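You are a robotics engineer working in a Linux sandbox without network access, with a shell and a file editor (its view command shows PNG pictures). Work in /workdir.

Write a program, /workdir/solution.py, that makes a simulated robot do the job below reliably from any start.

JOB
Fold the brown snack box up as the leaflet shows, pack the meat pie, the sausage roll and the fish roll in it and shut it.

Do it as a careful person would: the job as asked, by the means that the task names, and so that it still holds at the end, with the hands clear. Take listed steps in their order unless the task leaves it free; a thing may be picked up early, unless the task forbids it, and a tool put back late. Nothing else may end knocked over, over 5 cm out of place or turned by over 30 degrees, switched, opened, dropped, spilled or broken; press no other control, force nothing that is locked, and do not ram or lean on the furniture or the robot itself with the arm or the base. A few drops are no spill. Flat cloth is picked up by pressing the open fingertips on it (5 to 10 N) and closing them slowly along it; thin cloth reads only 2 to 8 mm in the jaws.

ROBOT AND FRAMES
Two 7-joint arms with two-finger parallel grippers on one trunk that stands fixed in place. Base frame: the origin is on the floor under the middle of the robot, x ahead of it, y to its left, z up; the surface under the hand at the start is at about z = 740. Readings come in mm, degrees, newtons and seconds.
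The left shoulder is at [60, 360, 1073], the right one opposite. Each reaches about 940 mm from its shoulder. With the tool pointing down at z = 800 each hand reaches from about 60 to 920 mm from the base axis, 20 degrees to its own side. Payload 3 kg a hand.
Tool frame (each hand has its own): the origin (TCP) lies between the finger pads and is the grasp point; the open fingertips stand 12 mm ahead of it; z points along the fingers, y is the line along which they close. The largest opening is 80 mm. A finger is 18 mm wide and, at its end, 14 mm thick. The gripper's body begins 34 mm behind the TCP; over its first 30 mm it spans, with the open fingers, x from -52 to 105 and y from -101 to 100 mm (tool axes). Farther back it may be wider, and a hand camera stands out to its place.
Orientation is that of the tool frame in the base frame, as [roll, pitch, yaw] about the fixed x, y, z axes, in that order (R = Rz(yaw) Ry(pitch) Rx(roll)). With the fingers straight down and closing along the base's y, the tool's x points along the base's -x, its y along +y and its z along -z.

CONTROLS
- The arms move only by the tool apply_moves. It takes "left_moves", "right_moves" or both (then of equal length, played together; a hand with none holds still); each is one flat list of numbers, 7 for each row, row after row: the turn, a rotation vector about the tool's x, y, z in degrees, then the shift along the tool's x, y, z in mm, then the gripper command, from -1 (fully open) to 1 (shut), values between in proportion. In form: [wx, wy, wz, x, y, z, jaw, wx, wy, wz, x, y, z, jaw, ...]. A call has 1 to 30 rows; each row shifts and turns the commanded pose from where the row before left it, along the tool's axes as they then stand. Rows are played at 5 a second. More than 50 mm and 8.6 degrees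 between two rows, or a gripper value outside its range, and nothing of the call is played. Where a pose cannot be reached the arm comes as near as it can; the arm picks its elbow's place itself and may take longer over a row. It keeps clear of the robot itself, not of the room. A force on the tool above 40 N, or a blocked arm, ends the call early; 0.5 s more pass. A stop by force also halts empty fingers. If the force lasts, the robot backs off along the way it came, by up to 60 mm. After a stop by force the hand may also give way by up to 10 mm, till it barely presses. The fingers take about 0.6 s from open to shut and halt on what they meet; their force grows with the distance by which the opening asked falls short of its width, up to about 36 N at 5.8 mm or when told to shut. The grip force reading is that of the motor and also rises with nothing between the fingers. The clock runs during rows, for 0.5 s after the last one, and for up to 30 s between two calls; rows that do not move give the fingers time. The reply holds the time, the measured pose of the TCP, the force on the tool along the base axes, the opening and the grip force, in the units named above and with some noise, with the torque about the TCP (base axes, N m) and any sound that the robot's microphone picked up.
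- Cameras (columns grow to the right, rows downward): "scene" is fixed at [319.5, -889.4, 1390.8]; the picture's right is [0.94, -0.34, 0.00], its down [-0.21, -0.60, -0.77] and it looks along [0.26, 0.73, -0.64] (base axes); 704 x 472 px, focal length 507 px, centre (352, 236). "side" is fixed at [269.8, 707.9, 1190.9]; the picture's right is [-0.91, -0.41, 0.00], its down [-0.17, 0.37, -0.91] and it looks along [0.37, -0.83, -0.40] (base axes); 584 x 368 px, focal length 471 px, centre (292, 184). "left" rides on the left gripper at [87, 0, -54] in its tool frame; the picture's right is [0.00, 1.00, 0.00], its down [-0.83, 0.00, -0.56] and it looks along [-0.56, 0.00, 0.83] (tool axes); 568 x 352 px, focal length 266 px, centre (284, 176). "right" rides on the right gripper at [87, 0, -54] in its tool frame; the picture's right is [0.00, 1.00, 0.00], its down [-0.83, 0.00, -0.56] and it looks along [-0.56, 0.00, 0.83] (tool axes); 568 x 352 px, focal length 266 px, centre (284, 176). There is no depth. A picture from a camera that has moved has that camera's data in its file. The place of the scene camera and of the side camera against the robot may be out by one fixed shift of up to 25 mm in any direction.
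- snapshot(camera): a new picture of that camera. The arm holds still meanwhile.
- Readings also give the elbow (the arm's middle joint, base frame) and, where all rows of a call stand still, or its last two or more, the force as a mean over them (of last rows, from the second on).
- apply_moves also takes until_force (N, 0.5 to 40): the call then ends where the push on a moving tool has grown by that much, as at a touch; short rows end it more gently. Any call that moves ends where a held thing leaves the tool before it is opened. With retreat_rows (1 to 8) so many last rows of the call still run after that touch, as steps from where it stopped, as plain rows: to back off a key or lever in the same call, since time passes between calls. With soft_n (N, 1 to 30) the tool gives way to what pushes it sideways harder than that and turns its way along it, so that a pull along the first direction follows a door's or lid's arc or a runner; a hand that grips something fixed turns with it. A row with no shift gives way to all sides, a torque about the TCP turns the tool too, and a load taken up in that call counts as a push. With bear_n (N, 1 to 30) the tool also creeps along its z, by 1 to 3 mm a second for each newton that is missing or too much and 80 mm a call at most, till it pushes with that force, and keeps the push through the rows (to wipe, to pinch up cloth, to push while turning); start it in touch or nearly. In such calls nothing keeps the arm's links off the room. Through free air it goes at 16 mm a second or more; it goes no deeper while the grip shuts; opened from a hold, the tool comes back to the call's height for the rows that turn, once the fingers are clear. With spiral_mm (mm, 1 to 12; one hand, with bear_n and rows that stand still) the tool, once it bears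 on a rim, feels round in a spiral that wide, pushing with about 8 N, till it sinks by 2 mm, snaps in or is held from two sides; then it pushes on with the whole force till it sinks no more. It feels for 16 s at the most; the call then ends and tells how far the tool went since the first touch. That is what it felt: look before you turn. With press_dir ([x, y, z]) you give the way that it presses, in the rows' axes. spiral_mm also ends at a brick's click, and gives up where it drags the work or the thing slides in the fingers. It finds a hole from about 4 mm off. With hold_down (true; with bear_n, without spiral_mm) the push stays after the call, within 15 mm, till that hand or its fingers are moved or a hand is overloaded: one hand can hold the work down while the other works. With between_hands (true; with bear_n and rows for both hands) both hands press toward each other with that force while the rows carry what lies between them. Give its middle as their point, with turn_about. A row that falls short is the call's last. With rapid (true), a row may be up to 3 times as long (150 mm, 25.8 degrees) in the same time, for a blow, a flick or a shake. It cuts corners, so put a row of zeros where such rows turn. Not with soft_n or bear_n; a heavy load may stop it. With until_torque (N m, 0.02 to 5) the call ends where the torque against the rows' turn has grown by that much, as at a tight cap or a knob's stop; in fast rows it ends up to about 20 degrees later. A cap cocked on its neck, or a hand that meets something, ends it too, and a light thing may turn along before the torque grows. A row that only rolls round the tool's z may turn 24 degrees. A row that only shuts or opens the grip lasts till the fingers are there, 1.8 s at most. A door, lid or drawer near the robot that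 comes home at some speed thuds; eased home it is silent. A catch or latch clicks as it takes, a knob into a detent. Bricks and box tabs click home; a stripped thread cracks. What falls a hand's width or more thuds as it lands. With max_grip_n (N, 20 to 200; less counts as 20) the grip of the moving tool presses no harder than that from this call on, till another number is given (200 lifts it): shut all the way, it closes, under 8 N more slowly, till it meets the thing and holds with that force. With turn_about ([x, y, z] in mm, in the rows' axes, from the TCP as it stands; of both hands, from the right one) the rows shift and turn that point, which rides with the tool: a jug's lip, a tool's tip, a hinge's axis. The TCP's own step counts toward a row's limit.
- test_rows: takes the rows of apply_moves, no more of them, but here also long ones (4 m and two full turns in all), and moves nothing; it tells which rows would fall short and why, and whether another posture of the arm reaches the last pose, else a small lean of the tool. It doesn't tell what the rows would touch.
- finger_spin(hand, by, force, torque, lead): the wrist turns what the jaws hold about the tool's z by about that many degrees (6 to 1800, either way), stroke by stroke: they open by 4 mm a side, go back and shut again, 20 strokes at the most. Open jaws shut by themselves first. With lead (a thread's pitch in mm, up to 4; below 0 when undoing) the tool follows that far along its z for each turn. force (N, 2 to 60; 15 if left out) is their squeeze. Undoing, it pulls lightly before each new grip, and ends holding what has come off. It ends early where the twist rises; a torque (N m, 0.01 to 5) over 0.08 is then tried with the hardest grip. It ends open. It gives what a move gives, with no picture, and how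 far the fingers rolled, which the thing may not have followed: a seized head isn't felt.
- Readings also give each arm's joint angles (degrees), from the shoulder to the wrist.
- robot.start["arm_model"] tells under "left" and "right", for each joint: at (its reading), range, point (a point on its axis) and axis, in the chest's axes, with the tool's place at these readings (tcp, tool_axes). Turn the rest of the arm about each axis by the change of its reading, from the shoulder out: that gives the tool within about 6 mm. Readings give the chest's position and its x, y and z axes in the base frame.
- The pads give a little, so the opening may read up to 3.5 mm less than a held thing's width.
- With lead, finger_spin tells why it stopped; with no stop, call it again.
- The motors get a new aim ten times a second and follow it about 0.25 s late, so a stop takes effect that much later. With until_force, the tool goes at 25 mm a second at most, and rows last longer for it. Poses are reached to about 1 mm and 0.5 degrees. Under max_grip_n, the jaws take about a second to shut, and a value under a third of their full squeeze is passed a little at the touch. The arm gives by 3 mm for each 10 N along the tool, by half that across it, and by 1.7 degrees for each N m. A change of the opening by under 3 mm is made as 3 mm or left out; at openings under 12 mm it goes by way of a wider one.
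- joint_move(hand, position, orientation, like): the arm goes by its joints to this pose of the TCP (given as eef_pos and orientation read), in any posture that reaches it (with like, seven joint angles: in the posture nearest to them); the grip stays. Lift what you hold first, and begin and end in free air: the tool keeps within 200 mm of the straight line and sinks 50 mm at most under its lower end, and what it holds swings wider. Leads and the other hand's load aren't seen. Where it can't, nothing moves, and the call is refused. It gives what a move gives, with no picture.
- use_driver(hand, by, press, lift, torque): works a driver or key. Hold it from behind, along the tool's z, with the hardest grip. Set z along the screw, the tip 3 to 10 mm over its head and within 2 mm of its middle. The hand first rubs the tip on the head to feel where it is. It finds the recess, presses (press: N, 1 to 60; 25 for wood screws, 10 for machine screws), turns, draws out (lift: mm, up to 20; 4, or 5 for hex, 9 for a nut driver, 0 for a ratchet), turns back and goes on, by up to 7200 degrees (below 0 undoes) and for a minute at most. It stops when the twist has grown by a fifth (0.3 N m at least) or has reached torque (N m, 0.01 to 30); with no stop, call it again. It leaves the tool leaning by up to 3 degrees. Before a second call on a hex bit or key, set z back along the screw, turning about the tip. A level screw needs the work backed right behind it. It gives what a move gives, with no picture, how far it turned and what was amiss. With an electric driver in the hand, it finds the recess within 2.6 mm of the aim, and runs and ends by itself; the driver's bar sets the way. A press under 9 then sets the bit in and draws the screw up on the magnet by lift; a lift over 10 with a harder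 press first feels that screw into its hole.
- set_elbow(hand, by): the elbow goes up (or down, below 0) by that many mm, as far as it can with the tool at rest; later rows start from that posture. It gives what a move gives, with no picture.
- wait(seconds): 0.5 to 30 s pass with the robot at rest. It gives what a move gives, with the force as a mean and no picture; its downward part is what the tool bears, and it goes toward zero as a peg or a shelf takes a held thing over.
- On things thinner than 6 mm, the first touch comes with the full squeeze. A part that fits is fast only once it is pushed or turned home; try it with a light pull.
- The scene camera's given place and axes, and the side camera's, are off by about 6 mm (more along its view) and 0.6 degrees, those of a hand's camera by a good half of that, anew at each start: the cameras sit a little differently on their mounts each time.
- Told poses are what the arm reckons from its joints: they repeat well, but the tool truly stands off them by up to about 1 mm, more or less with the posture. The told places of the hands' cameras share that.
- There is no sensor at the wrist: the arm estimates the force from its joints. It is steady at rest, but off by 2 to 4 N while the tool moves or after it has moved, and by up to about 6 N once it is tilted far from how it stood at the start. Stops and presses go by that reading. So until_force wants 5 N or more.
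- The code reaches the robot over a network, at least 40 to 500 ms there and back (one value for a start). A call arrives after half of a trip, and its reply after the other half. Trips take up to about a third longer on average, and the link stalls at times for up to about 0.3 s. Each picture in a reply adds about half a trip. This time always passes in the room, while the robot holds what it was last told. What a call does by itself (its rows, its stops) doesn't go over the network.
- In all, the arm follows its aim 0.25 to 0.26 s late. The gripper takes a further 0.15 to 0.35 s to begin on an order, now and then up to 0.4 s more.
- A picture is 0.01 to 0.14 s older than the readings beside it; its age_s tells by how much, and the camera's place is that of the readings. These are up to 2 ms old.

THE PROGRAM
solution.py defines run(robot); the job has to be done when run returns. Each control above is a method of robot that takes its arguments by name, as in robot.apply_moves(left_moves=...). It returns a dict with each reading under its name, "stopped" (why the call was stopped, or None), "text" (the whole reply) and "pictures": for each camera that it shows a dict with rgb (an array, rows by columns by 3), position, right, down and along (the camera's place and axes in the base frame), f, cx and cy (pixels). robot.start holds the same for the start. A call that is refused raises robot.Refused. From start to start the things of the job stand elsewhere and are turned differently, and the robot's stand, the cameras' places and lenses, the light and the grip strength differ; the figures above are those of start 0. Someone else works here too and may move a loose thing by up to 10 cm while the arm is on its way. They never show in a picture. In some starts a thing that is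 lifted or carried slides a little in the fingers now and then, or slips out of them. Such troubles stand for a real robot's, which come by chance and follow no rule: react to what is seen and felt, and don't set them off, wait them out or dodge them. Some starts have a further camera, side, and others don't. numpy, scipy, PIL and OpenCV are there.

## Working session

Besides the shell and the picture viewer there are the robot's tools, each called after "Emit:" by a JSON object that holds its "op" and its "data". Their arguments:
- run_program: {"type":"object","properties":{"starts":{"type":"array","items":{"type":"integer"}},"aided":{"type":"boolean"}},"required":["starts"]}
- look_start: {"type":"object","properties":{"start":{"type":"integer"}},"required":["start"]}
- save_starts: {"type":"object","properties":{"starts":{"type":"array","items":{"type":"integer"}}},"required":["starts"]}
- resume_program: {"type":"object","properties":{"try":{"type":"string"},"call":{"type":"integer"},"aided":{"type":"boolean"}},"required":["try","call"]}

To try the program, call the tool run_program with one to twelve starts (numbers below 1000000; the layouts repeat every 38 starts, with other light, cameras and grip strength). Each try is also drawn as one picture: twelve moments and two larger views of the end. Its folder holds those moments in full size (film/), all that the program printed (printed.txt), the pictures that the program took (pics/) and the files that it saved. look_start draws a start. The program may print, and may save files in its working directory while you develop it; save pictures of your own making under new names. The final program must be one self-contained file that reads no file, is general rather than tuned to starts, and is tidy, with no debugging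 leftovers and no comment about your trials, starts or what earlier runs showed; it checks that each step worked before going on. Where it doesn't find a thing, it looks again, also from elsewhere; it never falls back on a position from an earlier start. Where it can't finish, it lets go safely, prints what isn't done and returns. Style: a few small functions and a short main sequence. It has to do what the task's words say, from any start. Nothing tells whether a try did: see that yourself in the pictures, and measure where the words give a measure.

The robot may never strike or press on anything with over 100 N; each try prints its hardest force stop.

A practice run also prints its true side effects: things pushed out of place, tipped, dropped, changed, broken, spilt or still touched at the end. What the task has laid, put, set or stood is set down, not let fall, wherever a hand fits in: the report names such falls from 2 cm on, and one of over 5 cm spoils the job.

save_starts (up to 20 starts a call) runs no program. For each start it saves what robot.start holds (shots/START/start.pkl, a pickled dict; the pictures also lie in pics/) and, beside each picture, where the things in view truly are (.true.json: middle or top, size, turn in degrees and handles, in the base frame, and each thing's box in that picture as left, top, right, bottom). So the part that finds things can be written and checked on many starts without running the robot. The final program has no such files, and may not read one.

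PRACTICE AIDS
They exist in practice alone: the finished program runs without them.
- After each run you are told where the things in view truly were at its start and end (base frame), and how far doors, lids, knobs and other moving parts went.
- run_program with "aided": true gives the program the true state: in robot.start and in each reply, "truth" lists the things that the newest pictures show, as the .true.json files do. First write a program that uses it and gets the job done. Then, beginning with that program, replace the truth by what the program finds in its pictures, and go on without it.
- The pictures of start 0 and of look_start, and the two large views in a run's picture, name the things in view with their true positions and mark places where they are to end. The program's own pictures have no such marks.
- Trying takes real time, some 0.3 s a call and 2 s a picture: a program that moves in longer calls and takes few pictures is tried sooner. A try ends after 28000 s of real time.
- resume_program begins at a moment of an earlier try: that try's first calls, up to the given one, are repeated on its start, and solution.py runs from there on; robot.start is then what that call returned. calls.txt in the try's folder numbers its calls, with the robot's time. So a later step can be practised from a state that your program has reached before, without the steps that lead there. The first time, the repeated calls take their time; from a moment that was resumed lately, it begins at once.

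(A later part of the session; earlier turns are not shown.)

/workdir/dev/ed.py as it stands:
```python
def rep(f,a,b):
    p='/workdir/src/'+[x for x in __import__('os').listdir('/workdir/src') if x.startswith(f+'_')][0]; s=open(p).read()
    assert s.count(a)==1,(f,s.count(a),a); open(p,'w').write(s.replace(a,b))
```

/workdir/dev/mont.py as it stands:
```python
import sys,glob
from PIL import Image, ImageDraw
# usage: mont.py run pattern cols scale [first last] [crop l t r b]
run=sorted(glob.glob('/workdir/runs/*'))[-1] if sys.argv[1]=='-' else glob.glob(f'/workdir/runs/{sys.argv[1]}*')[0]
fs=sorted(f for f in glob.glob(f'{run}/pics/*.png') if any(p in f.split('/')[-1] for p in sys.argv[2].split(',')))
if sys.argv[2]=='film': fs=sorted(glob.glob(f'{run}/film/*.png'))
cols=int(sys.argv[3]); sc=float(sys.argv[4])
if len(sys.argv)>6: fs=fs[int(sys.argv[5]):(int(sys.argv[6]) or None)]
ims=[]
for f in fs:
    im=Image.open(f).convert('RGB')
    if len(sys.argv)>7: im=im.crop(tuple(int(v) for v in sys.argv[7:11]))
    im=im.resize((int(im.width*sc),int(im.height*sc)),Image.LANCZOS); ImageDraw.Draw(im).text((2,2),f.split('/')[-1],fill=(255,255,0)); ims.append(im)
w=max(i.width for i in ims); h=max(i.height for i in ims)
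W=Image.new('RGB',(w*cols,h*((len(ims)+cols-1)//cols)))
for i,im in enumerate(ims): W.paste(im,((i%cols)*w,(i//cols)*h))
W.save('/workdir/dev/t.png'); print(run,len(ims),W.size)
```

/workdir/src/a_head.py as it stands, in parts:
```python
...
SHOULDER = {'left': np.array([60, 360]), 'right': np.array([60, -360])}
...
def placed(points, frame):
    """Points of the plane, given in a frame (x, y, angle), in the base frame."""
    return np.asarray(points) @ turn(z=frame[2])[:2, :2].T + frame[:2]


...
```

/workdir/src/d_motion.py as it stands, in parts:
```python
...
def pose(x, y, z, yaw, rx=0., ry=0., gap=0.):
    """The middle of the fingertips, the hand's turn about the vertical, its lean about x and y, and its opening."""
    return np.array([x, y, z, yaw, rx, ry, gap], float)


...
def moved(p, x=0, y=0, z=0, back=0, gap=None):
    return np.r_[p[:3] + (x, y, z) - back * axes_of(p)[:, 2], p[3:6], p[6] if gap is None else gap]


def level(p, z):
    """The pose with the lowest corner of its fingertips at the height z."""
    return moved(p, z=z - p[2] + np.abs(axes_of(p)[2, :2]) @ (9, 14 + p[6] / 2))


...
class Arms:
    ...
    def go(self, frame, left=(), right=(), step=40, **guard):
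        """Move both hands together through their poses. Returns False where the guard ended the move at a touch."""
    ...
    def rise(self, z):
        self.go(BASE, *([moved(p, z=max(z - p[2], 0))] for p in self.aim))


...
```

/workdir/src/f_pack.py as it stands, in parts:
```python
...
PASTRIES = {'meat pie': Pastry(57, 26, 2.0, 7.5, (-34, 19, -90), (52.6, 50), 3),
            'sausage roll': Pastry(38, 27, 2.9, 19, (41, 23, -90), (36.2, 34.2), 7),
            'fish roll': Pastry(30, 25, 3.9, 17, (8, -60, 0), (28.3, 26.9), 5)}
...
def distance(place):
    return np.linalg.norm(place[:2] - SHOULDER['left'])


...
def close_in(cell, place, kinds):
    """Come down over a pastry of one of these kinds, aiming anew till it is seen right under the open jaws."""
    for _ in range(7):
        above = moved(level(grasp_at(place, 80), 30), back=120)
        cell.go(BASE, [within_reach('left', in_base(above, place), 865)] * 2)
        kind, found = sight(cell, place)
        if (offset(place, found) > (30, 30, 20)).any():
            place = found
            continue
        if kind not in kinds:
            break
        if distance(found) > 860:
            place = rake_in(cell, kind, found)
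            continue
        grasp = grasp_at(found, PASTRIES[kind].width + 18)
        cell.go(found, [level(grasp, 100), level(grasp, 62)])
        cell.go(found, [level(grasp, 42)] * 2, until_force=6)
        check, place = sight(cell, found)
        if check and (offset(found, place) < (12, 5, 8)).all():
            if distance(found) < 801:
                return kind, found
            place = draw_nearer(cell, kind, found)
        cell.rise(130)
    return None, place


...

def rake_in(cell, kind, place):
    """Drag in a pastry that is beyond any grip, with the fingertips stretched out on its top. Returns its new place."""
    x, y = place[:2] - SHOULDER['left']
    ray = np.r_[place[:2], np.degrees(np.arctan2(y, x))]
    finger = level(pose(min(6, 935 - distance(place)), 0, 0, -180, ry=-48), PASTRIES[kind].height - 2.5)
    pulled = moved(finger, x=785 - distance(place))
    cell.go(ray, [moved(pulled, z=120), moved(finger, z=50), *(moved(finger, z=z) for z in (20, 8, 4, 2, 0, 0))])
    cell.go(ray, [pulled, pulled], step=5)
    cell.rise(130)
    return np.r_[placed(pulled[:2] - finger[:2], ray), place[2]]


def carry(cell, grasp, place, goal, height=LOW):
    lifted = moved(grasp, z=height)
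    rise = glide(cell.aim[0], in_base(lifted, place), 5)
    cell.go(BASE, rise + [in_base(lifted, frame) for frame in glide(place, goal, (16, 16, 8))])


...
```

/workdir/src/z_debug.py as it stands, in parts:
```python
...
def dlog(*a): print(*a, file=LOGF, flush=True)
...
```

```bash
cd /workdir; sed -E 's/\| R [^|]*//' runs/130_start104/log.txt | cut -c1-170 | head -50; python dev/mont.py 130_ left 4 0.55 0 8
```

```text
[91] clear the table
    [92.2] L -102,147,220,-90,0,0,80 e 0,0,0 F 1,2,-1 79.9/0 q 21,22,-15,-45 |
    [95.7] L -260,477,380,1,0,0,80 e 1,0,0 F 1,1,1 79.9/0 q 3,10,4,11 |
    [100.5] L 106,258,162,-125,-9,-22,80 e 1,-1,-1 F 1,3,0 79.9/0 q 12,18,-21,-94 |
  [100] sight z=162 sausage roll [ 889.    17.1 -126.3] off [10.6  4.5  0.2] err [-2.3 -5.5] -0
rake sausage roll [ 889.    17.1 -126.3]
    [105.7] L 158,249,31,-201,-18,-45,0 e 1,-1,0 F -1,4,5 0.0/28 q 13,26,-44,-163 |
    [111.3] L 54,290,31,-201,-18,-45,0 e 1,0,-1 F -2,5,2 0.0/28 q -2,26,-124,-82 |
    [112.8] L 54,290,130,-201,-18,-45,0 e 0,0,-2 F -2,4,2 0.0/28 q 0,21,-104,-95 |
raked [ 785.4   60.  -126.3]
    [116.2] L 48,292,150,-125,0,0,80 e 1,-1,-2 F 2,1,0 79.9/0 q 5,35,-32,-93 |
  [116] sight z=150 sausage roll [ 881.1   19.8 -127.3] off [ 24.3 101.    1. ] err [-2.6 -7.9] -0
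    [118.2] L 100,271,162,-126,-9,-22,80 e 0,0,-2 F 0,2,2 79.9/0 q 1,33,-39,-87 |
  [118] sight z=162 sausage roll [ 882.7   19.3 -127. ] off [0.5 1.5 0.2] err [-3.  -6.4] -0
rake sausage roll [ 882.7   19.3 -127. ]
    [123.4] L 152,251,31,-201,-18,-45,0 e 1,-1,-2 F -1,4,4 0.0/31 q 8,33,-63,-152 |
    [128.8] L 54,289,31,-201,-18,-45,0 e 0,-1,0 F 0,5,1 0.0/30 q 6,14,-127,-70 |
    [130.9] L 54,289,130,-201,-18,-45,0 e 1,1,-2 F -1,5,2 0.0/30 q 17,-3,-101,-83 |
raked [ 785.3   59.6 -127. ]
    [135.2] L 48,292,150,-126,0,0,80 e 0,0,0 F 1,1,1 79.9/0 q 8,28,-25,-96 |
  [135] sight z=150 sausage roll [ 874.    20.4 -127.9] off [22.2 94.5  0.9] err [-1.4 -7.2] 0
    [137.2] L 93,272,162,-127,-9,-22,80 e 1,0,-1 F 0,3,-1 79.9/0 q 5,26,-31,-90 |
  [137] sight z=162 sausage roll [ 875.8   20.6 -128.4] off [1.2 1.3 0.5] err [-2.5 -6. ] -0
rake sausage roll [ 875.8   20.6 -128.4]
    [142.4] L 145,252,31,-202,-18,-45,0 e 0,0,0 F -2,4,5 0.0/29 q 9,24,-59,-146 |
    [147.4] L 53,288,31,-202,-18,-45,0 e -1,0,0 F -1,4,2 0.0/28 q 43,-43,-53,-96 |
    [148.8] L 53,288,130,-202,-18,-45,0 e 1,0,-1 F -1,2,3 0.0/29 q 34,-28,-76,-91 |
raked [ 784.8   58.5 -128.4]
    [152.4] L 48,290,150,-127,0,0,80 e -1,0,-1 F 1,2,-2 79.6/0 q 10,24,-22,-98 |
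  [152] sight z=150 sausage roll [ 865.7   24.6 -129.4] off [23.6 84.5  1. ] err [-1.7 -6.9] -0
    [154.5] L 87,275,162,-128,-8,-21,80 e 0,1,0 F -1,4,0 79.6/0 q 6,23,-27,-93 |
  [154] sight z=162 sausage roll [ 866.7   24.4 -129.5] off [0.5 1.  0.2] err [-2.1 -5.9] -1
rake sausage roll [ 866.7   24.4 -129.5]
    [159.6] L 136,255,31,-202,-18,-45,0 e 0,1,0 F 0,2,5 0.0/30 q 9,18,-60,-140 |
    [164.2] L 53,288,31,-202,-18,-45,0 e -1,0,0 F -1,5,1 0.0/31 q 41,-39,-52,-100 |
    [165.6] L 53,288,130,-202,-18,-45,0 e 1,1,0 F -1,4,1 0.0/30 q 34,-28,-80,-88 |
raked [ 784.8   58.5 -129.5]
    [166.6] L 53,288,130,-202,-18,-45,0 e 0,1,0 F -1,5,2 0.0/30 q 34,-28,-80,-87 |
    [173.1] L -260,477,380,1,0,0,80 e 0,1,0 F 1,2,-1 79.6/0 q -29,37,18,-1 |
    [178.0] L 81,265,162,-128,-8,-20,80 e -1,0,-1 F -1,4,0 79.6/0 q -2,39,-44,-86 |
  [178] sight z=162 sausage roll [ 860.    26.1 -129.3] off [9.7 5.  0.2] err [-2.  -5.5] -0
rake sausage roll [ 860.    26.1 -129.3]
    [183.1] L 129,257,31,-202,-18,-45,0 e -1,0,0 F -2,4,5 0.0/30 q 4,27,-79,-130 |
    [187.4] L 53,287,31,-202,-18,-45,0 e -1,1,1 F -2,4,3 0.0/31 q 2,21,-125,-76 |
    [188.8] L 53,287,130,-202,-18,-45,0 e -1,0,0 F 0,5,3 0.0/30 q 6,12,-101,-92 |
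raked [ 784.4   57.6 -129.3]
    [192.0] L 47,289,150,-128,0,0,80 e -1,0,0 F 1,0,-1 79.9/0 q 6,32,-29,-96 |
  [192] sight z=150 sausage roll [ 856.3   28.3 -130. ] off [22.9 74.1  0.7] err [-2.5 -6.9] 0
    [194.0] L 83,276,161,-129,-7,-18,80 e -1,1,1 F 0,1,1 79.9/0 q 2,31,-35,-91 |
  [194] sight z=161 sausage roll [ 857.6   27.6 -130.1] off [0.3 1.5 0.1] err [-2.7 -5.4] -0
/workdir/runs/130_start104 8 (1248, 386)
```

View /workdir/dev/t.png

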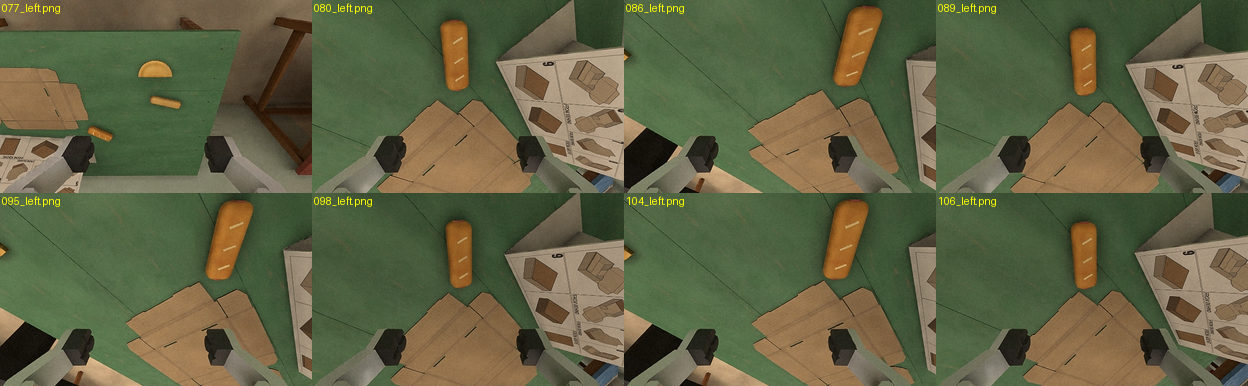

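```bash
cd /workdir; cat > /tmp/e2.py <<'EOF'
s=open('/workdir/src/f_pack.py').read()
a=s.index('def rake_in'); b=s.index('def carry(')
s=s[:a]+'''def rake_in(cell, kind, place):
    """Drag in a pastry that is beyond any grip, with the fingertips stretched out over its top. Returns its place."""
    x, y = place[:2] - SHOULDER['left']
    ray = np.r_[SHOULDER['left'], np.degrees(np.arctan2(y, x))]
    way = [level(pose(out, 0, 0, -180, ry=np.interp(out, (780, 940), (-15, -48))), PASTRIES[kind].height - 4)
           for out in np.linspace(min(distance(place) + 15, 940), 800, 24)]
    cell.go(ray, [moved(way[-1], z=120), *(moved(way[0], z=z) for z in (50, 20, 8, 4, 2, 0, 0)), *way, way[-1]])
    cell.rise(130)
    return np.r_[placed((790, 0), ray), place[2]]


'''+s[b:]
open('/workdir/src/f_pack.py','w').write(s)
EOF
python /tmp/e2.py
cat > dev/x_rake.py <<'EOF'

_rake = rake_in
def rake_in(cell, kind, place):
    dlog('rake', kind, place); p = _rake(cell, kind, place); dlog('raked', p); return p
EOF
python mk.py extra=dev/x_rake.py verbose=1 tries=1 last="clear"
```

```text
1335 lines
```

Emit:
{"op": "resume_program", "data": {"try": "129_start104", "call": 59, "aided": true}}

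```text
start 104: the program ran to its end; ended at 148 s after 32 calls; force stops 0; side effects: none; picture: runs/131_start104/film.png
truly, at the start (base frame, mm): brown snack box middle [732.0, -231.0, 741.0], turned 179.0 degrees; meat pie middle [587.0, 101.0, 753.0], turned 97.0 degrees; brown snack box inside top [732.0, -233.0, 743.0], turned 179.0 degrees; sausage roll middle [857.0, 64.0, 753.0], turned -128.0 degrees; fish roll middle [722.0, 290.0, 752.0], turned 75.0 degrees; brown snack box right side middle [614.0, -230.0, 741.0], turned to 0.0 degrees (shut 90.0, open 0.0); brown snack box right back ear middle [613.0, -352.0, 741.0], turned to 0.0 degrees (shut 90.0, open 0.0); brown snack box right front ear middle [615.0, -107.0, 741.0], turned to -0.0 degrees (shut 90.0, open 0.0); brown snack box back wall middle [731.0, -354.0, 741.0], turned to -0.0 degrees (shut 90.0, open 0.0); brown snack box front wall middle [733.0, -108.0, 741.0], turned to -0.0 degrees (shut 90.0, open 0.0); brown snack box wall top middle [734.0, -78.0, 741.0], turned to -0.0 degrees (shut 90.0, open 0.0); brown snack box right lid wing middle [621.0, -475.0, 741.0], turned to 0.0 degrees (shut 90.0, open 0.0); brown snack box inner wall middle [734.0, -49.0, 741.0], turned to -0.0 degrees (shut 90.0, open 0.0); brown snack box lid middle [729.0, -472.0, 741.0], turned to 0.0 degrees (shut 90.0, open 0.0); brown snack box left side middle [850.0, -232.0, 741.0], turned to 0.0 degrees (shut 90.0, open 0.0)
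truly, at the end (base frame, mm): brown snack box middle [732.0, -231.0, 741.0], turned 179.0 degrees; meat pie middle [592.0, 253.0, 753.0], turned 90.0 degrees; brown snack box inside top [732.0, -233.0, 743.0], turned 179.0 degrees; sausage roll middle [892.0, 12.0, 753.0], turned -126.0 degrees; fish roll middle [722.0, 290.0, 752.0], turned 75.0 degrees; brown snack box right front ear middle [615.0, -107.0, 741.0], turned to -0.0 degrees (shut 90.0, open 0.0); brown snack box wall top middle [734.0, -78.0, 741.0], turned to -0.0 degrees (shut 90.0, open 0.0); brown snack box front wall middle [733.0, -108.0, 741.0], turned to -0.0 degrees (shut 90.0, open 0.0); brown snack box inner wall middle [734.0, -49.0, 741.0], turned to -0.0 degrees (shut 90.0, open 0.0); brown snack box lid middle [729.0, -472.0, 741.0], turned to 0.0 degrees (shut 90.0, open 0.0); brown snack box lid flap middle [728.0, -586.0, 741.0], turned to 0.0 degrees (shut 90.0, open 0.0); brown snack box right side middle [614.0, -230.0, 741.0], turned to 0.0 degrees (shut 90.0, open 0.0); brown snack box left lid wing middle [837.0, -477.0, 741.0], turned to 0.0 degrees (shut 90.0, open 0.0); brown snack box right lid wing middle [621.0, -475.0, 741.0], turned to 0.0 degrees (shut 90.0, open 0.0); brown snack box back wall middle [731.0, -354.0, 741.0], turned to -0.0 degrees (shut 90.0, open 0.0); brown snack box left front ear middle [851.0, -110.0, 741.0], turned to -0.0 degrees (shut 90.0, open 0.0)
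truly, parts that move: brown snack box right side turns from 90 (shut) to 0 (open) degrees: 0 at the start, 0 to 0 on the way, 0 at the end; brown snack box right back ear turns from 90 (shut) to 0 (open) degrees: 0 at the start, 0 to 0 on the way, 0 at the end; brown snack box right front ear turns from 90 (shut) to 0 (open) degrees: -0 at the start, -0 to -0 on the way, -0 at the end; brown snack box back wall turns from 90 (shut) to 0 (open) degrees: -0 at the start, -0 to -0 on the way, -0 at the end; brown snack box front wall turns from 90 (shut) to 0 (open) degrees: -0 at the start, -0 to -0 on the way, -0 at the end; brown snack box wall top turns from 90 (shut) to 0 (open) degrees: -0 at the start, -0 to -0 on the way, -0 at the end; brown snack box right lid wing turns from 90 (shut) to 0 (open) degrees: 0 at the start, 0 to 0 on the way, 0 at the end; brown snack box inner wall turns from 90 (shut) to 0 (open) degrees: -0 at the start, -0 to -0 on the way, -0 at the end
Could not clear the table: hand out of reach, approached as far as the arm can: row 15 (row 15: the arm is stretched; short by 29.0 mm and 0.0 degrees).
```

```bash
cd /workdir; sed -E 's/\| R [^|]*//' runs/131_start104/log.txt | cut -c1-170 | awk '/clear the table/{f=1} f' | head -40
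```

```text
[120] clear the table
    [123.7] L -163,107,220,-89,0,0,80 e 0,0,0 F 2,1,0 79.9/0 q 29,18,-12,-40 |
    [127.0] L -257,480,380,1,0,0,80 e 1,1,-1 F 2,3,0 79.9/0 q 9,5,2,13 |
    [132.0] L 114,263,162,-126,-9,-22,80 e 1,-1,0 F 0,4,0 79.9/0 q 14,14,-16,-97 |
  [132] sight z=162 sausage roll [ 891.    10.9 -126.3] off [0.2 2.5 0.6] err [ 1.5 -0.2] -0
rake sausage roll [ 891.    10.9 -126.3]
    [136.8] L 128,258,28,-202,-13,-31,0 e 41,-19,50 F -1,5,1 0.0/28 q 22,2,-2,-179 | left hand out of reach, approached as far as the arm can: row 15 (row 15: the arm is 
  FAILED hand out of reach, approached as far as the arm can: row 15 (row 15: the arm is stretched; short by 29.0 mm and 0.0 degrees)
    [139.0] L 145,250,107,-202,-17,-40,24 e 0,0,0 F 0,3,1 24.1/0 q 22,2,-4,-178 |
    [140.1] L 145,250,130,-202,-17,-40,24 e 0,0,1 F -1,3,2 24.1/0 q 22,0,-1,-180 |
    [144.3] L -100,150,220,-90,0,0,80 e 0,0,-1 F 2,2,-1 79.9/0 q 57,-27,18,-63 |
  [147] look [ 731.3 -233.6   -0.7] err [-0.6 -2.3 -0. ] n=392 q3 22 29
```

```bash
cd /workdir; cat > /tmp/e2.py <<'EOF'
exec(open('/workdir/dev/ed.py').read())
rep('f', "np.interp(out, (780, 940), (-15, -48))", "np.interp(out, (780, 890), (-15, -47))")
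rep('f', "min(distance(place) + 15, 940)", "min(distance(place) + 15, 906)")
EOF
python /tmp/e2.py; python mk.py extra=dev/x_rake.py verbose=1 tries=1 last="clear"
```

```text
1335 lines
```

Emit:
{"op": "resume_program", "data": {"try": "129_start104", "call": 59, "aided": true}}

```text
start 104: the program ran to its end; ended at 233 s after 74 calls; force stops 0; side effects: none; picture: runs/132_start104/film.png
truly, at the start (base frame, mm): brown snack box middle [732.0, -231.0, 741.0], turned 179.0 degrees; meat pie middle [587.0, 101.0, 753.0], turned 97.0 degrees; brown snack box inside top [732.0, -233.0, 743.0], turned 179.0 degrees; sausage roll middle [857.0, 64.0, 753.0], turned -128.0 degrees; fish roll middle [722.0, 290.0, 752.0], turned 75.0 degrees; brown snack box right side middle [614.0, -230.0, 741.0], turned to 0.0 degrees (shut 90.0, open 0.0); brown snack box right back ear middle [613.0, -352.0, 741.0], turned to 0.0 degrees (shut 90.0, open 0.0); brown snack box right front ear middle [615.0, -107.0, 741.0], turned to -0.0 degrees (shut 90.0, open 0.0); brown snack box back wall middle [731.0, -354.0, 741.0], turned to -0.0 degrees (shut 90.0, open 0.0); brown snack box front wall middle [733.0, -108.0, 741.0], turned to -0.0 degrees (shut 90.0, open 0.0); brown snack box wall top middle [734.0, -78.0, 741.0], turned to -0.0 degrees (shut 90.0, open 0.0); brown snack box right lid wing middle [621.0, -475.0, 741.0], turned to 0.0 degrees (shut 90.0, open 0.0); brown snack box inner wall middle [734.0, -49.0, 741.0], turned to -0.0 degrees (shut 90.0, open 0.0); brown snack box lid middle [729.0, -472.0, 741.0], turned to 0.0 degrees (shut 90.0, open 0.0); brown snack box left side middle [850.0, -232.0, 741.0], turned to 0.0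 degrees (shut 90.0, open 0.0)
truly, at the end (base frame, mm): brown snack box middle [732.0, -231.0, 741.0], turned 179.0 degrees; meat pie middle [592.0, 253.0, 753.0], turned 90.0 degrees; brown snack box inside top [732.0, -233.0, 743.0], turned 179.0 degrees; sausage roll middle [629.0, 411.0, 753.0], turned -90.0 degrees; fish roll middle [722.0, 290.0, 752.0], turned 75.0 degrees; brown snack box right lid wing middle [621.0, -475.0, 741.0], turned to 0.0 degrees (shut 90.0, open 0.0); brown snack box right back ear middle [613.0, -352.0, 742.0], turned to 0.0 degrees (shut 90.0, open 0.0); brown snack box lid middle [729.0, -472.0, 741.0], turned to 0.0 degrees (shut 90.0, open 0.0); brown snack box lid flap middle [728.0, -586.0, 741.0], turned to 0.0 degrees (shut 90.0, open 0.0); brown snack box back wall middle [731.0, -354.0, 741.0], turned to -0.0 degrees (shut 90.0, open 0.0); brown snack box right side middle [614.0, -230.0, 741.0], turned to -0.0 degrees (shut 90.0, open 0.0); brown snack box left lid wing middle [837.0, -477.0, 741.0], turned to 0.0 degrees (shut 90.0, open 0.0); brown snack box left back ear middle [849.0, -355.0, 742.0], turned to 0.0 degrees (shut 90.0, open 0.0); brown snack box left side middle [850.0, -232.0, 741.0], turned to 0.0 degrees (shut 90.0, open 0.0); brown snack box right front ear middle [615.0, -107.0, 741.0], turned to -0.0 degrees (shut 90.0, open 0.0)
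truly, parts that move: brown snack box right side turns from 90 (shut) to 0 (open) degrees: 0 at the start, 0 to 0 on the way, -0 at the end; brown snack box right back ear turns from 90 (shut) to 0 (open) degrees: 0 at the start, 0 to 0 on the way, 0 at the end; brown snack box right front ear turns from 90 (shut) to 0 (open) degrees: -0 at the start, -0 to -0 on the way, -0 at the end; brown snack box back wall turns from 90 (shut) to 0 (open) degrees: -0 at the start, -0 to -0 on the way, -0 at the end; brown snack box front wall turns from 90 (shut) to 0 (open) degrees: -0 at the start, -0 to -0 on the way, -0 at the end; brown snack box wall top turns from 90 (shut) to 0 (open) degrees: -0 at the start, -0 to -0 on the way, 0 at the end; brown snack box right lid wing turns from 90 (shut) to 0 (open) degrees: 0 at the start, 0 to 0 on the way, 0 at the end; brown snack box inner wall turns from 90 (shut) to 0 (open) degrees: -0 at the start, -0 to -0 on the way, 0 at the end
```

```bash
cd /workdir; sed -E 's/\| R [^|]*//' runs/132_start104/log.txt | cut -c1-170 | awk '/clear the table/{f=1} f' | head -40
```

```text
[120] clear the table
    [123.8] L -163,107,220,-89,0,0,80 e 0,0,0 F 2,0,1 79.9/0 q 28,20,-13,-39 |
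    [127.2] L -258,480,380,1,0,0,80 e 1,1,1 F 2,2,0 79.9/0 q 8,6,2,12 |
    [132.0] L 114,263,162,-126,-9,-22,80 e 0,0,-1 F -1,4,0 79.9/0 q 14,15,-17,-96 |
  [132] sight z=162 sausage roll [ 891.1   10.8 -126.4] off [0.  2.8 0. ] err [ 1.5 -0. ] -0
rake sausage roll [ 891.1   10.8 -126.4]
    [139.2] L 122,260,29,-202,-15,-37,0 e 0,0,0 F -1,3,1 0.0/28 q 19,4,-13,-171 |
    [143.0] L 63,284,26,-202,-8,-19,0 e 0,-1,0 F 0,3,0 0.0/28 q 17,7,-13,-173 |
    [145.2] L 63,284,130,-202,-8,-19,0 e 0,0,-1 F 0,2,1 0.0/28 q 16,8,-11,-174 |
raked [ 788.3   54.  -126.4]
    [148.8] L 53,288,150,-126,0,0,80 e 0,0,0 F 1,1,-2 79.9/0 q 24,-3,3,-105 |
  [149] sight z=150 sausage roll [ 885.5   11.  -126.1] off [ 23.1 103.8   0.4] err [ 0.9 -1.1] -0
    [150.9] L 107,264,162,-125,-9,-22,80 e 0,0,0 F -1,2,1 79.9/0 q 26,-5,6,-106 |
  [151] sight z=162 sausage roll [ 886.    10.6 -126.6] off [0.  0.6 0.5] err [ 0.9 -0.6] -1
rake sausage roll [ 886.    10.6 -126.6]
    [158.1] L 122,258,29,-202,-15,-37,0 e 0,0,1 F 1,2,3 0.0/30 q 21,2,-7,-176 |
    [161.9] L 62,282,26,-202,-8,-19,0 e 0,0,0 F 0,3,-1 0.0/30 q 20,4,-8,-176 |
    [163.2] L 62,282,130,-202,-8,-19,0 e 0,0,0 F 0,4,0 0.0/30 q 19,4,-6,-177 |
raked [ 787.6   52.2 -126.6]
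    [166.2] L 53,286,150,-126,0,0,80 e 0,0,1 F 1,3,0 79.9/0 q 26,-7,6,-106 |
  [166] sight z=150 sausage roll [ 855.5   20.1 -126.9] off [14.7 73.7  0.3] err [1.  0.1] 0
    [168.3] L 83,271,161,-126,-8,-19,80 e 0,0,0 F 0,1,1 79.9/0 q 29,-8,10,-109 |
  [168] sight z=161 sausage roll [ 855.6   19.8 -127.2] off [0.2 0.3 0.4] err [1.2 0.4] -0
rake sausage roll [ 855.6   19.8 -127.2]
    [175.6] L 103,262,28,-202,-13,-31,0 e 0,0,1 F 0,3,3 0.0/29 q 20,3,-9,-175 |
    [179.1] L 61,280,26,-202,-8,-19,0 e 0,0,1 F 2,3,1 0.0/29 q 19,5,-9,-175 |
    [180.6] L 61,280,130,-202,-8,-19,0 e 0,0,0 F -1,2,0 0.0/29 q 19,6,-8,-176 |
raked [ 786.4   49.4 -127.2]
    [183.6] L 51,283,150,-127,0,0,80 e 0,0,0 F -1,1,-2 79.6/0 q 26,-6,5,-106 |
  [184] sight z=150 sausage roll [ 799.    43.2 -126.2] off [ 2.7 13.8  1.1] err [1.4 1.1] -0
    [185.6] L 64,277,65,-125,-1,-3,56 e 0,0,0 F 0,1,0 55.8/0 q 25,-4,5,-105 |
    [187.4] L 64,277,45,-125,-1,-3,56 e 0,0,0 F -1,2,2 55.8/0 q 25,-4,5,-105 |
  [187] sight z=45 sausage roll [ 799.8   43.7 -125.8] off [0.8 0.4 0.3] err [0.6 1.4] 0
    [190.3] L 64,277,5,-125,-1,-3,56 e -1,1,0 F 1,2,0 55.8/0 q 25,-4,4,-105 |
    [191.5] L 64,277,5,-125,-1,-3,42 e -1,1,0 F 1,2,0 41.5/0 q 25,-4,4,-105 |
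    [192.9] L 64,277,5,-125,-1,-3,39 e -1,1,0 F 1,2,0 38.8/0 q 25,-4,4,-105 |
    [194.5] L 64,277,5,-125,-1,-3,38 e -1,0,1 F 1,2,0 37.4/1 q 25,-4,4,-105 |
    [196.3] L 47,285,6,-125,-1,-3,38 e -1,0,0 F 1,2,1 37.4/1 q 27,-7,8,-107 |
    [197.6] L 47,285,5,-125,-1,-3,56 e -1,0,1 F 1,2,0 56.4/0 q 27,-7,8,-107 |
    [199.2] L 47,285,130,-125,-1,-3,56 e -1,0,0 F 2,1,-1 56.4/0 q 27,-7,6,-106 |
```

```bash
cd /workdir; cp -r src dev/src_bak_132; cat > /tmp/e2.py <<'EOF'
exec(open('/workdir/dev/ed.py').read())
rep('f', "if distance(found) > 860:", "if distance(found) > 798:")
rep('f', "906), 800, 24)]", "906), 780, 27)]")
rep('f', "placed((790, 0), ray)", "placed((780, 0), ray)")
EOF
python /tmp/e2.py; python mk.py extra=dev/x_rake.py tries=1 last="clear"
```

```text
1335 lines
```

Emit:
{"op": "run_program", "data": {"starts": [73,107,82,66], "aided": true}}

```text
start 73: the program ran to its end; ended at 149 s after 83 calls; force stops 0; side effects: none; picture: runs/133_start73/film.png
truly, at the start (base frame, mm): brown snack box middle [633.0, -260.0, 741.0], turned 147.0 degrees; meat pie middle [568.0, 111.0, 753.0], turned -79.0 degrees; brown snack box inside top [632.0, -262.0, 743.0], turned 147.0 degrees; sausage roll middle [712.0, 93.0, 753.0], turned 25.0 degrees; fish roll middle [839.0, 12.0, 752.0], turned 145.0 degrees; brown snack box right back ear middle [467.0, -297.0, 741.0], turned to 0.0 degrees (shut 90.0, open 0.0); brown snack box back wall middle [565.0, -363.0, 741.0], turned to -0.0 degrees (shut 90.0, open 0.0); brown snack box right side middle [534.0, -195.0, 741.0], turned to 0.0 degrees (shut 90.0, open 0.0); brown snack box right lid wing middle [408.0, -405.0, 741.0], turned to 0.0 degrees (shut 90.0, open 0.0);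 brown snack box lid middle [499.0, -461.0, 741.0], turned to 0.0 degrees (shut 90.0, open 0.0); brown snack box left back ear middle [663.0, -428.0, 741.0], turned to 0.0 degrees (shut 90.0, open 0.0); brown snack box left side middle [731.0, -325.0, 741.0], turned to -0.0 degrees (shut 90.0, open 0.0); brown snack box right front ear middle [602.0, -93.0, 741.0], turned to -0.0 degrees (shut 90.0, open 0.0); brown snack box front wall middle [701.0, -157.0, 741.0], turned to -0.0 degrees (shut 90.0, open 0.0); brown snack box wall top middle [717.0, -132.0, 741.0], turned to -0.0 degrees (shut 90.0, open 0.0); brown snack box left lid wing middle [588.0, -524.0, 741.0], turned to 0.0 degrees (shut 90.0, open 0.0)
truly, at the end (base frame, mm): brown snack box middle [633.0, -260.0, 741.0], turned 147.0 degrees; meat pie middle [579.0, 263.0, 753.0], turned -90.0 degrees; brown snack box inside top [632.0, -262.0, 743.0], turned 147.0 degrees; sausage roll middle [711.0, 251.0, 753.0], turned -90.0 degrees; fish roll middle [795.0, 252.0, 752.0], turned 90.0 degrees; brown snack box left lid wing middle [588.0, -524.0, 741.0], turned to 0.0 degrees (shut 90.0, open 0.0); brown snack box lid middle [499.0, -461.0, 741.0], turned to 0.0 degrees (shut 90.0, open 0.0); brown snack box left back ear middle [663.0, -428.0, 741.0], turned to 0.0 degrees (shut 90.0, open 0.0); brown snack box lid flap middle [437.0, -556.0, 741.0], turned to 0.0 degrees (shut 90.0, open 0.0); brown snack box back wall middle [565.0, -363.0, 741.0], turned to -0.0 degrees (shut 90.0, open 0.0); brown snack box right lid wing middle [408.0, -405.0, 741.0], turned to 0.0 degrees (shut 90.0, open 0.0); brown snack box right back ear middle [467.0, -297.0, 741.0], turned to 0.0 degrees (shut 90.0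, open 0.0); brown snack box left side middle [731.0, -325.0, 741.0], turned to -0.0 degrees (shut 90.0, open 0.0); brown snack box right side middle [534.0, -195.0, 741.0], turned to 0.0 degrees (shut 90.0, open 0.0); brown snack box left front ear middle [799.0, -223.0, 741.0], turned to -0.0 degrees (shut 90.0, open 0.0); leaflet middle [970.0, -378.0, 873.0], turned -92.0 degrees
truly, parts that move: brown snack box right back ear turns from 90 (shut) to 0 (open) degrees: 0 at the start, 0 to 0 on the way, 0 at the end; brown snack box back wall turns from 90 (shut) to 0 (open) degrees: -0 at the start, -0 to -0 on the way, -0 at the end; brown snack box right side turns from 90 (shut) to 0 (open) degrees: 0 at the start, 0 to 0 on the way, 0 at the end; brown snack box right lid wing turns from 90 (shut) to 0 (open) degrees: 0 at the start, 0 to 0 on the way, 0 at the end; brown snack box lid turns from 90 (shut) to 0 (open) degrees: 0 at the start, 0 to 0 on the way, 0 at the end; brown snack box left back ear turns from 90 (shut) to 0 (open) degrees: 0 at the start, 0 to 0 on the way, 0 at the end; brown snack box left side turns from 90 (shut) to 0 (open) degrees: -0 at the start, -0 to -0 on the way, -0 at the end; brown snack box right front ear turns from 90 (shut) to 0 (open) degrees: -0 at the start, -0 to -0 on the way, -0 at the end

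start 107: the program ran to its end; ended at 147 s after 102 calls; force stops 0; side effects: none; picture: runs/133_start107/film.png
truly, at the start (base frame, mm): brown snack box middle [652.0, -130.0, 741.0], turned 179.0 degrees; meat pie middle [750.0, 296.0, 753.0], turned 159.0 degrees; brown snack box inside top [652.0, -131.0, 743.0], turned 179.0 degrees; sausage roll middle [712.0, 181.0, 753.0], turned -138.0 degrees; fish roll middle [858.0, 128.0, 752.0], turned -159.0 degrees; brown snack box back wall middle [649.0, -253.0, 741.0], turned to -0.0 degrees (shut 90.0, open 0.0); brown snack box right side middle [533.0, -128.0, 741.0], turned to -0.0 degrees (shut 90.0, open 0.0); brown snack box right back ear middle [531.0, -250.0, 741.0], turned to 0.0 degrees (shut 90.0, open 0.0); brown snack box left side middle [770.0, -132.0, 741.0], turned to 0.0 degrees (shut 90.0, open 0.0); brown snack box front wall middle [654.0, -6.0, 741.0], turned to -0.0 degrees (shut 90.0, open 0.0); brown snack box left back ear middle [767.0, -254.0, 741.0], turned to 0.0 degrees (shut 90.0, open 0.0); brown snack box right front ear middle [536.0, -5.0, 741.0], turned to -0.0 degrees (shut 90.0, open 0.0); brown snack box wall top middle [654.0, 23.0, 741.0], turned to -0.0 degrees (shut 90.0, open 0.0); brown snack box lid middle [647.0, -371.0, 741.0], turned to 0.0 degrees (shut 90.0, open 0.0); brown snack box left front ear middle [772.0, -9.0, 741.0], turned to -0.0 degrees (shut 90.0, open 0.0); brown snack box inner wall middle [655.0, 53.0, 741.0], turned to -0.0 degrees (shut 90.0, open 0.0)
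truly, at the end (base frame, mm): brown snack box middle [652.0, -130.0, 741.0], turned 179.0 degrees; meat pie middle [750.0, 296.0, 753.0], turned 159.0 degrees; brown snack box inside top [652.0, -131.0, 743.0], turned 179.0 degrees; sausage roll middle [666.0, 231.0, 753.0], turned -139.0 degrees; fish roll middle [607.0, 348.0, 752.0], turned 90.0 degrees; brown snack box right lid wing middle [539.0, -373.0, 741.0], turned to 0.0 degrees (shut 90.0, open 0.0); brown snack box lid middle [647.0, -371.0, 741.0], turned to 0.0 degrees (shut 90.0, open 0.0); brown snack box lid flap middle [645.0, -484.0, 741.0], turned to 0.0 degrees (shut 90.0, open 0.0); brown snack box right back ear middle [531.0, -250.0, 741.0], turned to 0.0 degrees (shut 90.0, open 0.0); brown snack box back wall middle [649.0, -253.0, 741.0], turned to -0.0 degrees (shut 90.0, open 0.0); brown snack box left lid wing middle [755.0, -376.0, 741.0], turned to 0.0 degrees (shut 90.0, open 0.0); brown snack box left back ear middle [767.0, -254.0, 741.0], turned to 0.0 degrees (shut 90.0, open 0.0); brown snack box right side middle [533.0, -128.0, 741.0], turned to -0.0 degrees (shut 90.0, open 0.0); brown snack box left side middle [770.0, -132.0, 741.0], turned to 0.0 degrees (shut 90.0, open 0.0); brown snack box right front ear middle [536.0, -5.0, 741.0], turned to -0.0 degrees (shut 90.0, open 0.0); brown snack box front wall middle [654.0, -6.0, 741.0], turned to -0.0 degrees (shut 90.0, open 0.0)
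truly, parts that move: brown snack box back wall turns from 90 (shut) to 0 (open) degrees: -0 at the start, -0 to -0 on the way, -0 at the end; brown snack box right side turns from 90 (shut) to 0 (open) degrees: -0 at the start, -0 to -0 on the way, -0 at the end; brown snack box right back ear turns from 90 (shut) to 0 (open) degrees: 0 at the start, 0 to 0 on the way, 0 at the end; brown snack box left side turns from 90 (shut) to 0 (open) degrees: 0 at the start, 0 to 0 on the way, 0 at the end; brown snack box front wall turns from 90 (shut) to 0 (open) degrees: -0 at the start, -0 to -0 on the way, -0 at the end; brown snack box left back ear turns from 90 (shut) to 0 (open) degrees: 0 at the start, 0 to 0 on the way, 0 at the end; brown snack box right front ear turns from 90 (shut) to 0 (open) degrees: -0 at the start, -0 to -0 on the way, -0 at the end; brown snack box wall top turns from 90 (shut) to 0 (open) degrees: -0 at the start, -0 to -0 on the way, -0 at the end

start 82: the program ran to its end; ended at 166 s after 83 calls; force stops 0; side effects: none; picture: runs/133_start82/film.png
truly, at the start (base frame, mm): brown snack box middle [640.0, -184.0, 741.0], turned 176.0 degrees; meat pie middle [544.0, 131.0, 753.0], turned 65.0 degrees; brown snack box inside top [640.0, -186.0, 743.0], turned 176.0 degrees; sausage roll middle [818.0, 57.0, 753.0], turned -96.0 degrees; fish roll middle [671.0, 144.0, 752.0], turned 16.0 degrees; brown snack box back wall middle [632.0, -307.0, 741.0], turned to -0.0 degrees (shut 90.0, open 0.0); brown snack box right back ear middle [514.0, -298.0, 741.0], turned to 0.0 degrees (shut 90.0, open 0.0); brown snack box lid middle [623.0, -425.0, 741.0], turned to 0.0 degrees (shut 90.0, open 0.0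); brown snack box left back ear middle [749.0, -315.0, 741.0], turned to 0.0 degrees (shut 90.0, open 0.0); brown snack box right lid wing middle [515.0, -421.0, 741.0], turned to 0.0 degrees (shut 90.0, open 0.0); brown snack box right side middle [523.0, -176.0, 741.0], turned to 0.0 degrees (shut 90.0, open 0.0); brown snack box left lid wing middle [730.0, -436.0, 741.0], turned to 0.0 degrees (shut 90.0, open 0.0); brown snack box left side middle [758.0, -193.0, 741.0], turned to 0.0 degrees (shut 90.0, open 0.0); brown snack box inner wall middle [653.0, -2.0, 741.0], turned to -0.0 degrees (shut 90.0, open 0.0); brown snack box right front ear middle [531.0, -54.0, 741.0], turned to -0.0 degrees (shut 90.0, open 0.0); brown snack box wall top middle [651.0, -32.0, 741.0], turned to -0.0 degrees (shut 90.0, open 0.0)
truly, at the end (base frame, mm): brown snack box middle [640.0, -184.0, 741.0], turned 176.0 degrees; meat pie middle [532.0, 264.0, 753.0], turned 90.0 degrees; brown snack box inside top [640.0, -186.0, 743.0], turned 176.0 degrees; sausage roll middle [808.0, 228.0, 753.0], turned -90.0 degrees; fish roll middle [675.0, 264.0, 752.0], turned -90.0 degrees; brown snack box lid middle [623.0, -425.0, 741.0], turned to 0.0 degrees (shut 90.0, open 0.0); brown snack box right lid wing middle [515.0, -421.0, 741.0], turned to 0.0 degrees (shut 90.0, open 0.0); brown snack box lid flap middle [615.0, -538.0, 741.0], turned to 0.0 degrees (shut 90.0, open 0.0); brown snack box back wall middle [632.0, -307.0, 741.0], turned to -0.0 degrees (shut 90.0, open 0.0); brown snack box right back ear middle [514.0, -298.0, 741.0], turned to 0.0 degrees (shut 90.0, open 0.0); brown snack box left lid wing middle [730.0, -436.0, 741.0], turned to 0.0 degrees (shut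 90.0, open 0.0); brown snack box left back ear middle [749.0, -315.0, 741.0], turned to 0.0 degrees (shut 90.0, open 0.0); brown snack box right side middle [523.0, -176.0, 741.0], turned to 0.0 degrees (shut 90.0, open 0.0); brown snack box left side middle [758.0, -193.0, 741.0], turned to 0.0 degrees (shut 90.0, open 0.0); brown snack box front wall middle [649.0, -62.0, 741.0], turned to -0.0 degrees (shut 90.0, open 0.0); brown snack box right front ear middle [531.0, -54.0, 741.0], turned to -0.0 degrees (shut 90.0, open 0.0)
truly, parts that move: brown snack box back wall turns from 90 (shut) to 0 (open) degrees: -0 at the start, -0 to -0 on the way, -0 at the end; brown snack box right back ear turns from 90 (shut) to 0 (open) degrees: 0 at the start, 0 to 0 on the way, 0 at the end; brown snack box lid turns from 90 (shut) to 0 (open) degrees: 0 at the start, 0 to 0 on the way, 0 at the end; brown snack box left back ear turns from 90 (shut) to 0 (open) degrees: 0 at the start, 0 to 0 on the way, 0 at the end; brown snack box right lid wing turns from 90 (shut) to 0 (open) degrees: 0 at the start, 0 to 0 on the way, 0 at the end; brown snack box right side turns from 90 (shut) to 0 (open) degrees: 0 at the start, 0 to 0 on the way, 0 at the end; brown snack box left lid wing turns from 90 (shut) to 0 (open) degrees: 0 at the start, 0 to 0 on the way, 0 at the end; brown snack box left side turns from 90 (shut) to 0 (open) degrees: 0 at the start, 0 to 0 on the way, 0 at the end

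start 66: the program ran to its end; ended at 172 s after 84 calls; force stops 0; side effects: none; picture: runs/133_start66/film.png
truly, at the start (base frame, mm): brown snack box middle [732.0, -231.0, 741.0], turned 179.0 degrees; meat pie middle [587.0, 100.0, 753.0], turned 97.0 degrees; brown snack box inside top [732.0, -233.0, 743.0], turned 179.0 degrees; sausage roll middle [857.0, 64.0, 753.0], turned -128.0 degrees; fish roll middle [722.0, 290.0, 752.0], turned 75.0 degrees; brown snack box right side middle [614.0, -230.0, 741.0], turned to 0.0 degrees (shut 90.0, open 0.0); brown snack box right front ear middle [615.0, -108.0, 741.0], turned to -0.0 degrees (shut 90.0, open 0.0); brown snack box right back ear middle [612.0, -353.0, 741.0], turned to 0.0 degrees (shut 90.0, open 0.0); brown snack box front wall middle [733.0, -108.0, 741.0], turned to -0.0 degrees (shut 90.0, open 0.0); brown snack box wall top middle [734.0, -78.0, 741.0], turned to -0.0 degrees (shut 90.0, open 0.0); brown snack box inner wall middle [734.0, -49.0, 741.0], turned to -0.0 degrees (shut 90.0, open 0.0); brown snack box back wall middle [730.0, -355.0, 741.0], turned to -0.0 degrees (shut 90.0, open 0.0); brown snack box right lid wing middle [621.0, -475.0, 741.0], turned to 0.0 degrees (shut 90.0, open 0.0); brown snack box left side middle [850.0, -233.0, 741.0], turned to 0.0 degrees (shut 90.0, open 0.0); brown snack box left front ear middle [851.0, -110.0, 741.0], turned to -0.0 degrees (shut 90.0, open 0.0); brown snack box lid middle [729.0, -473.0, 741.0], turned to 0.0 degrees (shut 90.0, open 0.0)
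truly, at the end (base frame, mm): brown snack box middle [732.0, -231.0, 741.0], turned 179.0 degrees; meat pie middle [592.0, 250.0, 753.0], turned 89.0 degrees; brown snack box inside top [732.0, -233.0, 743.0], turned 179.0 degrees; sausage roll middle [640.0, 406.0, 753.0], turned -90.0 degrees; fish roll middle [722.0, 290.0, 752.0], turned 75.0 degrees; brown snack box right lid wing middle [621.0, -475.0, 741.0], turned to 0.0 degrees (shut 90.0, open 0.0); brown snack box right back ear middle [612.0, -353.0, 741.0], turned to 0.0 degrees (shut 90.0, open 0.0); brown snack box lid middle [729.0, -473.0, 741.0], turned to 0.0 degrees (shut 90.0, open 0.0); brown snack box lid flap middle [728.0, -586.0, 741.0], turned to 0.0 degrees (shut 90.0, open 0.0); brown snack box back wall middle [730.0, -355.0, 741.0], turned to -0.0 degrees (shut 90.0, open 0.0); brown snack box right side middle [614.0, -230.0, 741.0], turned to 0.0 degrees (shut 90.0, open 0.0); brown snack box left lid wing middle [837.0, -477.0, 741.0], turned to 0.0 degrees (shut 90.0, open 0.0); brown snack box left back ear middle [848.0, -355.0, 741.0], turned to 0.0 degrees (shut 90.0, open 0.0); brown snack box left side middle [850.0, -233.0, 741.0], turned to 0.0 degrees (shut 90.0, open 0.0); brown snack box right front ear middle [615.0, -108.0, 741.0], turned to -0.0 degrees (shut 90.0, open 0.0)
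truly, parts that move: brown snack box right side turns from 90 (shut) to 0 (open) degrees: 0 at the start, 0 to 0 on the way, 0 at the end; brown snack box right front ear turns from 90 (shut) to 0 (open) degrees: -0 at the start, -0 to -0 on the way, -0 at the end; brown snack box right back ear turns from 90 (shut) to 0 (open) degrees: 0 at the start, 0 to 0 on the way, 0 at the end; brown snack box front wall turns from 90 (shut) to 0 (open) degrees: -0 at the start, -0 to -0 on the way, -0 at the end; brown snack box wall top turns from 90 (shut) to 0 (open) degrees: -0 at the start, -0 to -0 on the way, -0 at the end; brown snack box inner wall turns from 90 (shut) to 0 (open) degrees: -0 at the start, -0 to -0 on the way, -0 at the end; brown snack box back wall turns from 90 (shut) to 0 (open) degrees: -0 at the start, -0 to -0 on the way, -0 at the end; brown snack box right lid wing turns from 90 (shut) to 0 (open) degrees: 0 at the start, 0 to 0 on the way, 0 at the end
```

```bash
cd /workdir; for r in runs/133_*; do echo $r; sed -E 's/\| R [^|]*//' $r/log.txt | cut -c1-130 | awk '/^rake /{f=1} f' | head -14; done
```

```text
runs/133_start107
rake fish roll [855.8 128.4  21.2]
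raked [808.9 142.   21.2]
  [108] sight z=150 fish roll [797.5 145.9  20.2] off [9.2 7.8 1. ] err [-1.4  0.4] 0
  [111] sight z=42 fish roll [797.4 145.9  20. ] off [0.1 0.1 0.2] err [-1.6  0.5] 0
    shut 29.1 28.8 0.0
    hold 29.1 28.8 0.0 moved 22.2 of 113 ('fish roll', 0.0)
    shut 29.6 28.1 1.3
    hold 29.6 28.1 1.3 moved 4.4 of 114 ('fish roll', 16.0)
runs/133_start66
rake sausage roll [ 855.4   66.2 -128.3]
raked [ 791.7   89.7 -128.3]
  [135] sight z=150 sausage roll [ 801.5   84.  -127.1] off [ 1.5 11.3  1.2] err [-1.2 -1.6] -0
  [139] sight z=42 sausage roll [ 801.2   84.1 -127.2] off [0.  0.3 0.1] err [-1.2 -1.9] -0
    shut 37.8 36.3 1.1
    hold 37.8 36.3 1.4 moved 3.7 of 78 ('sausage roll', 17.0)
    [162.8] L -97,638,5,-89,0,0,38 e -1,0,5 F 0,-1,0 36.3/1 q -18,12,-16,-83 | stopped in row 2 (left hand): the force on the tool
runs/133_start73
rake fish roll [838.3  14.4 -34.8]
raked [772.9  43.5 -34.8]
  [120] sight z=150 fish roll [773.6  41.9 -34.6] off [1.5 0.9 0.2] err [-0.   1.1] 0
  [124] sight z=42 fish roll [774.2  41.5 -34.6] off [0.7 0.  0. ] err [0.7 1.1] 0
    shut 29.4 27.9 1.0
    hold 29.4 28.3 2.4 moved -0.4 of 102 ('fish roll', 18.0)
runs/133_start82
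rake sausage roll [818.5  56.6 -96.3]
raked [784.2  70.3 -96.3]
  [135] sight z=150 sausage roll [778.8  71.4 -96.8] off [0.5 5.5 0.5] err [0.5 0.8] 0
  [139] sight z=42 sausage roll [778.5  71.7 -96.9] off [0.3 0.3 0.1] err [0.2 0.6] 0
    shut 37.4 35.9 1.3
    hold 37.4 36.2 0.7 moved 1.5 of 90 ('sausage roll', 17.0)
```

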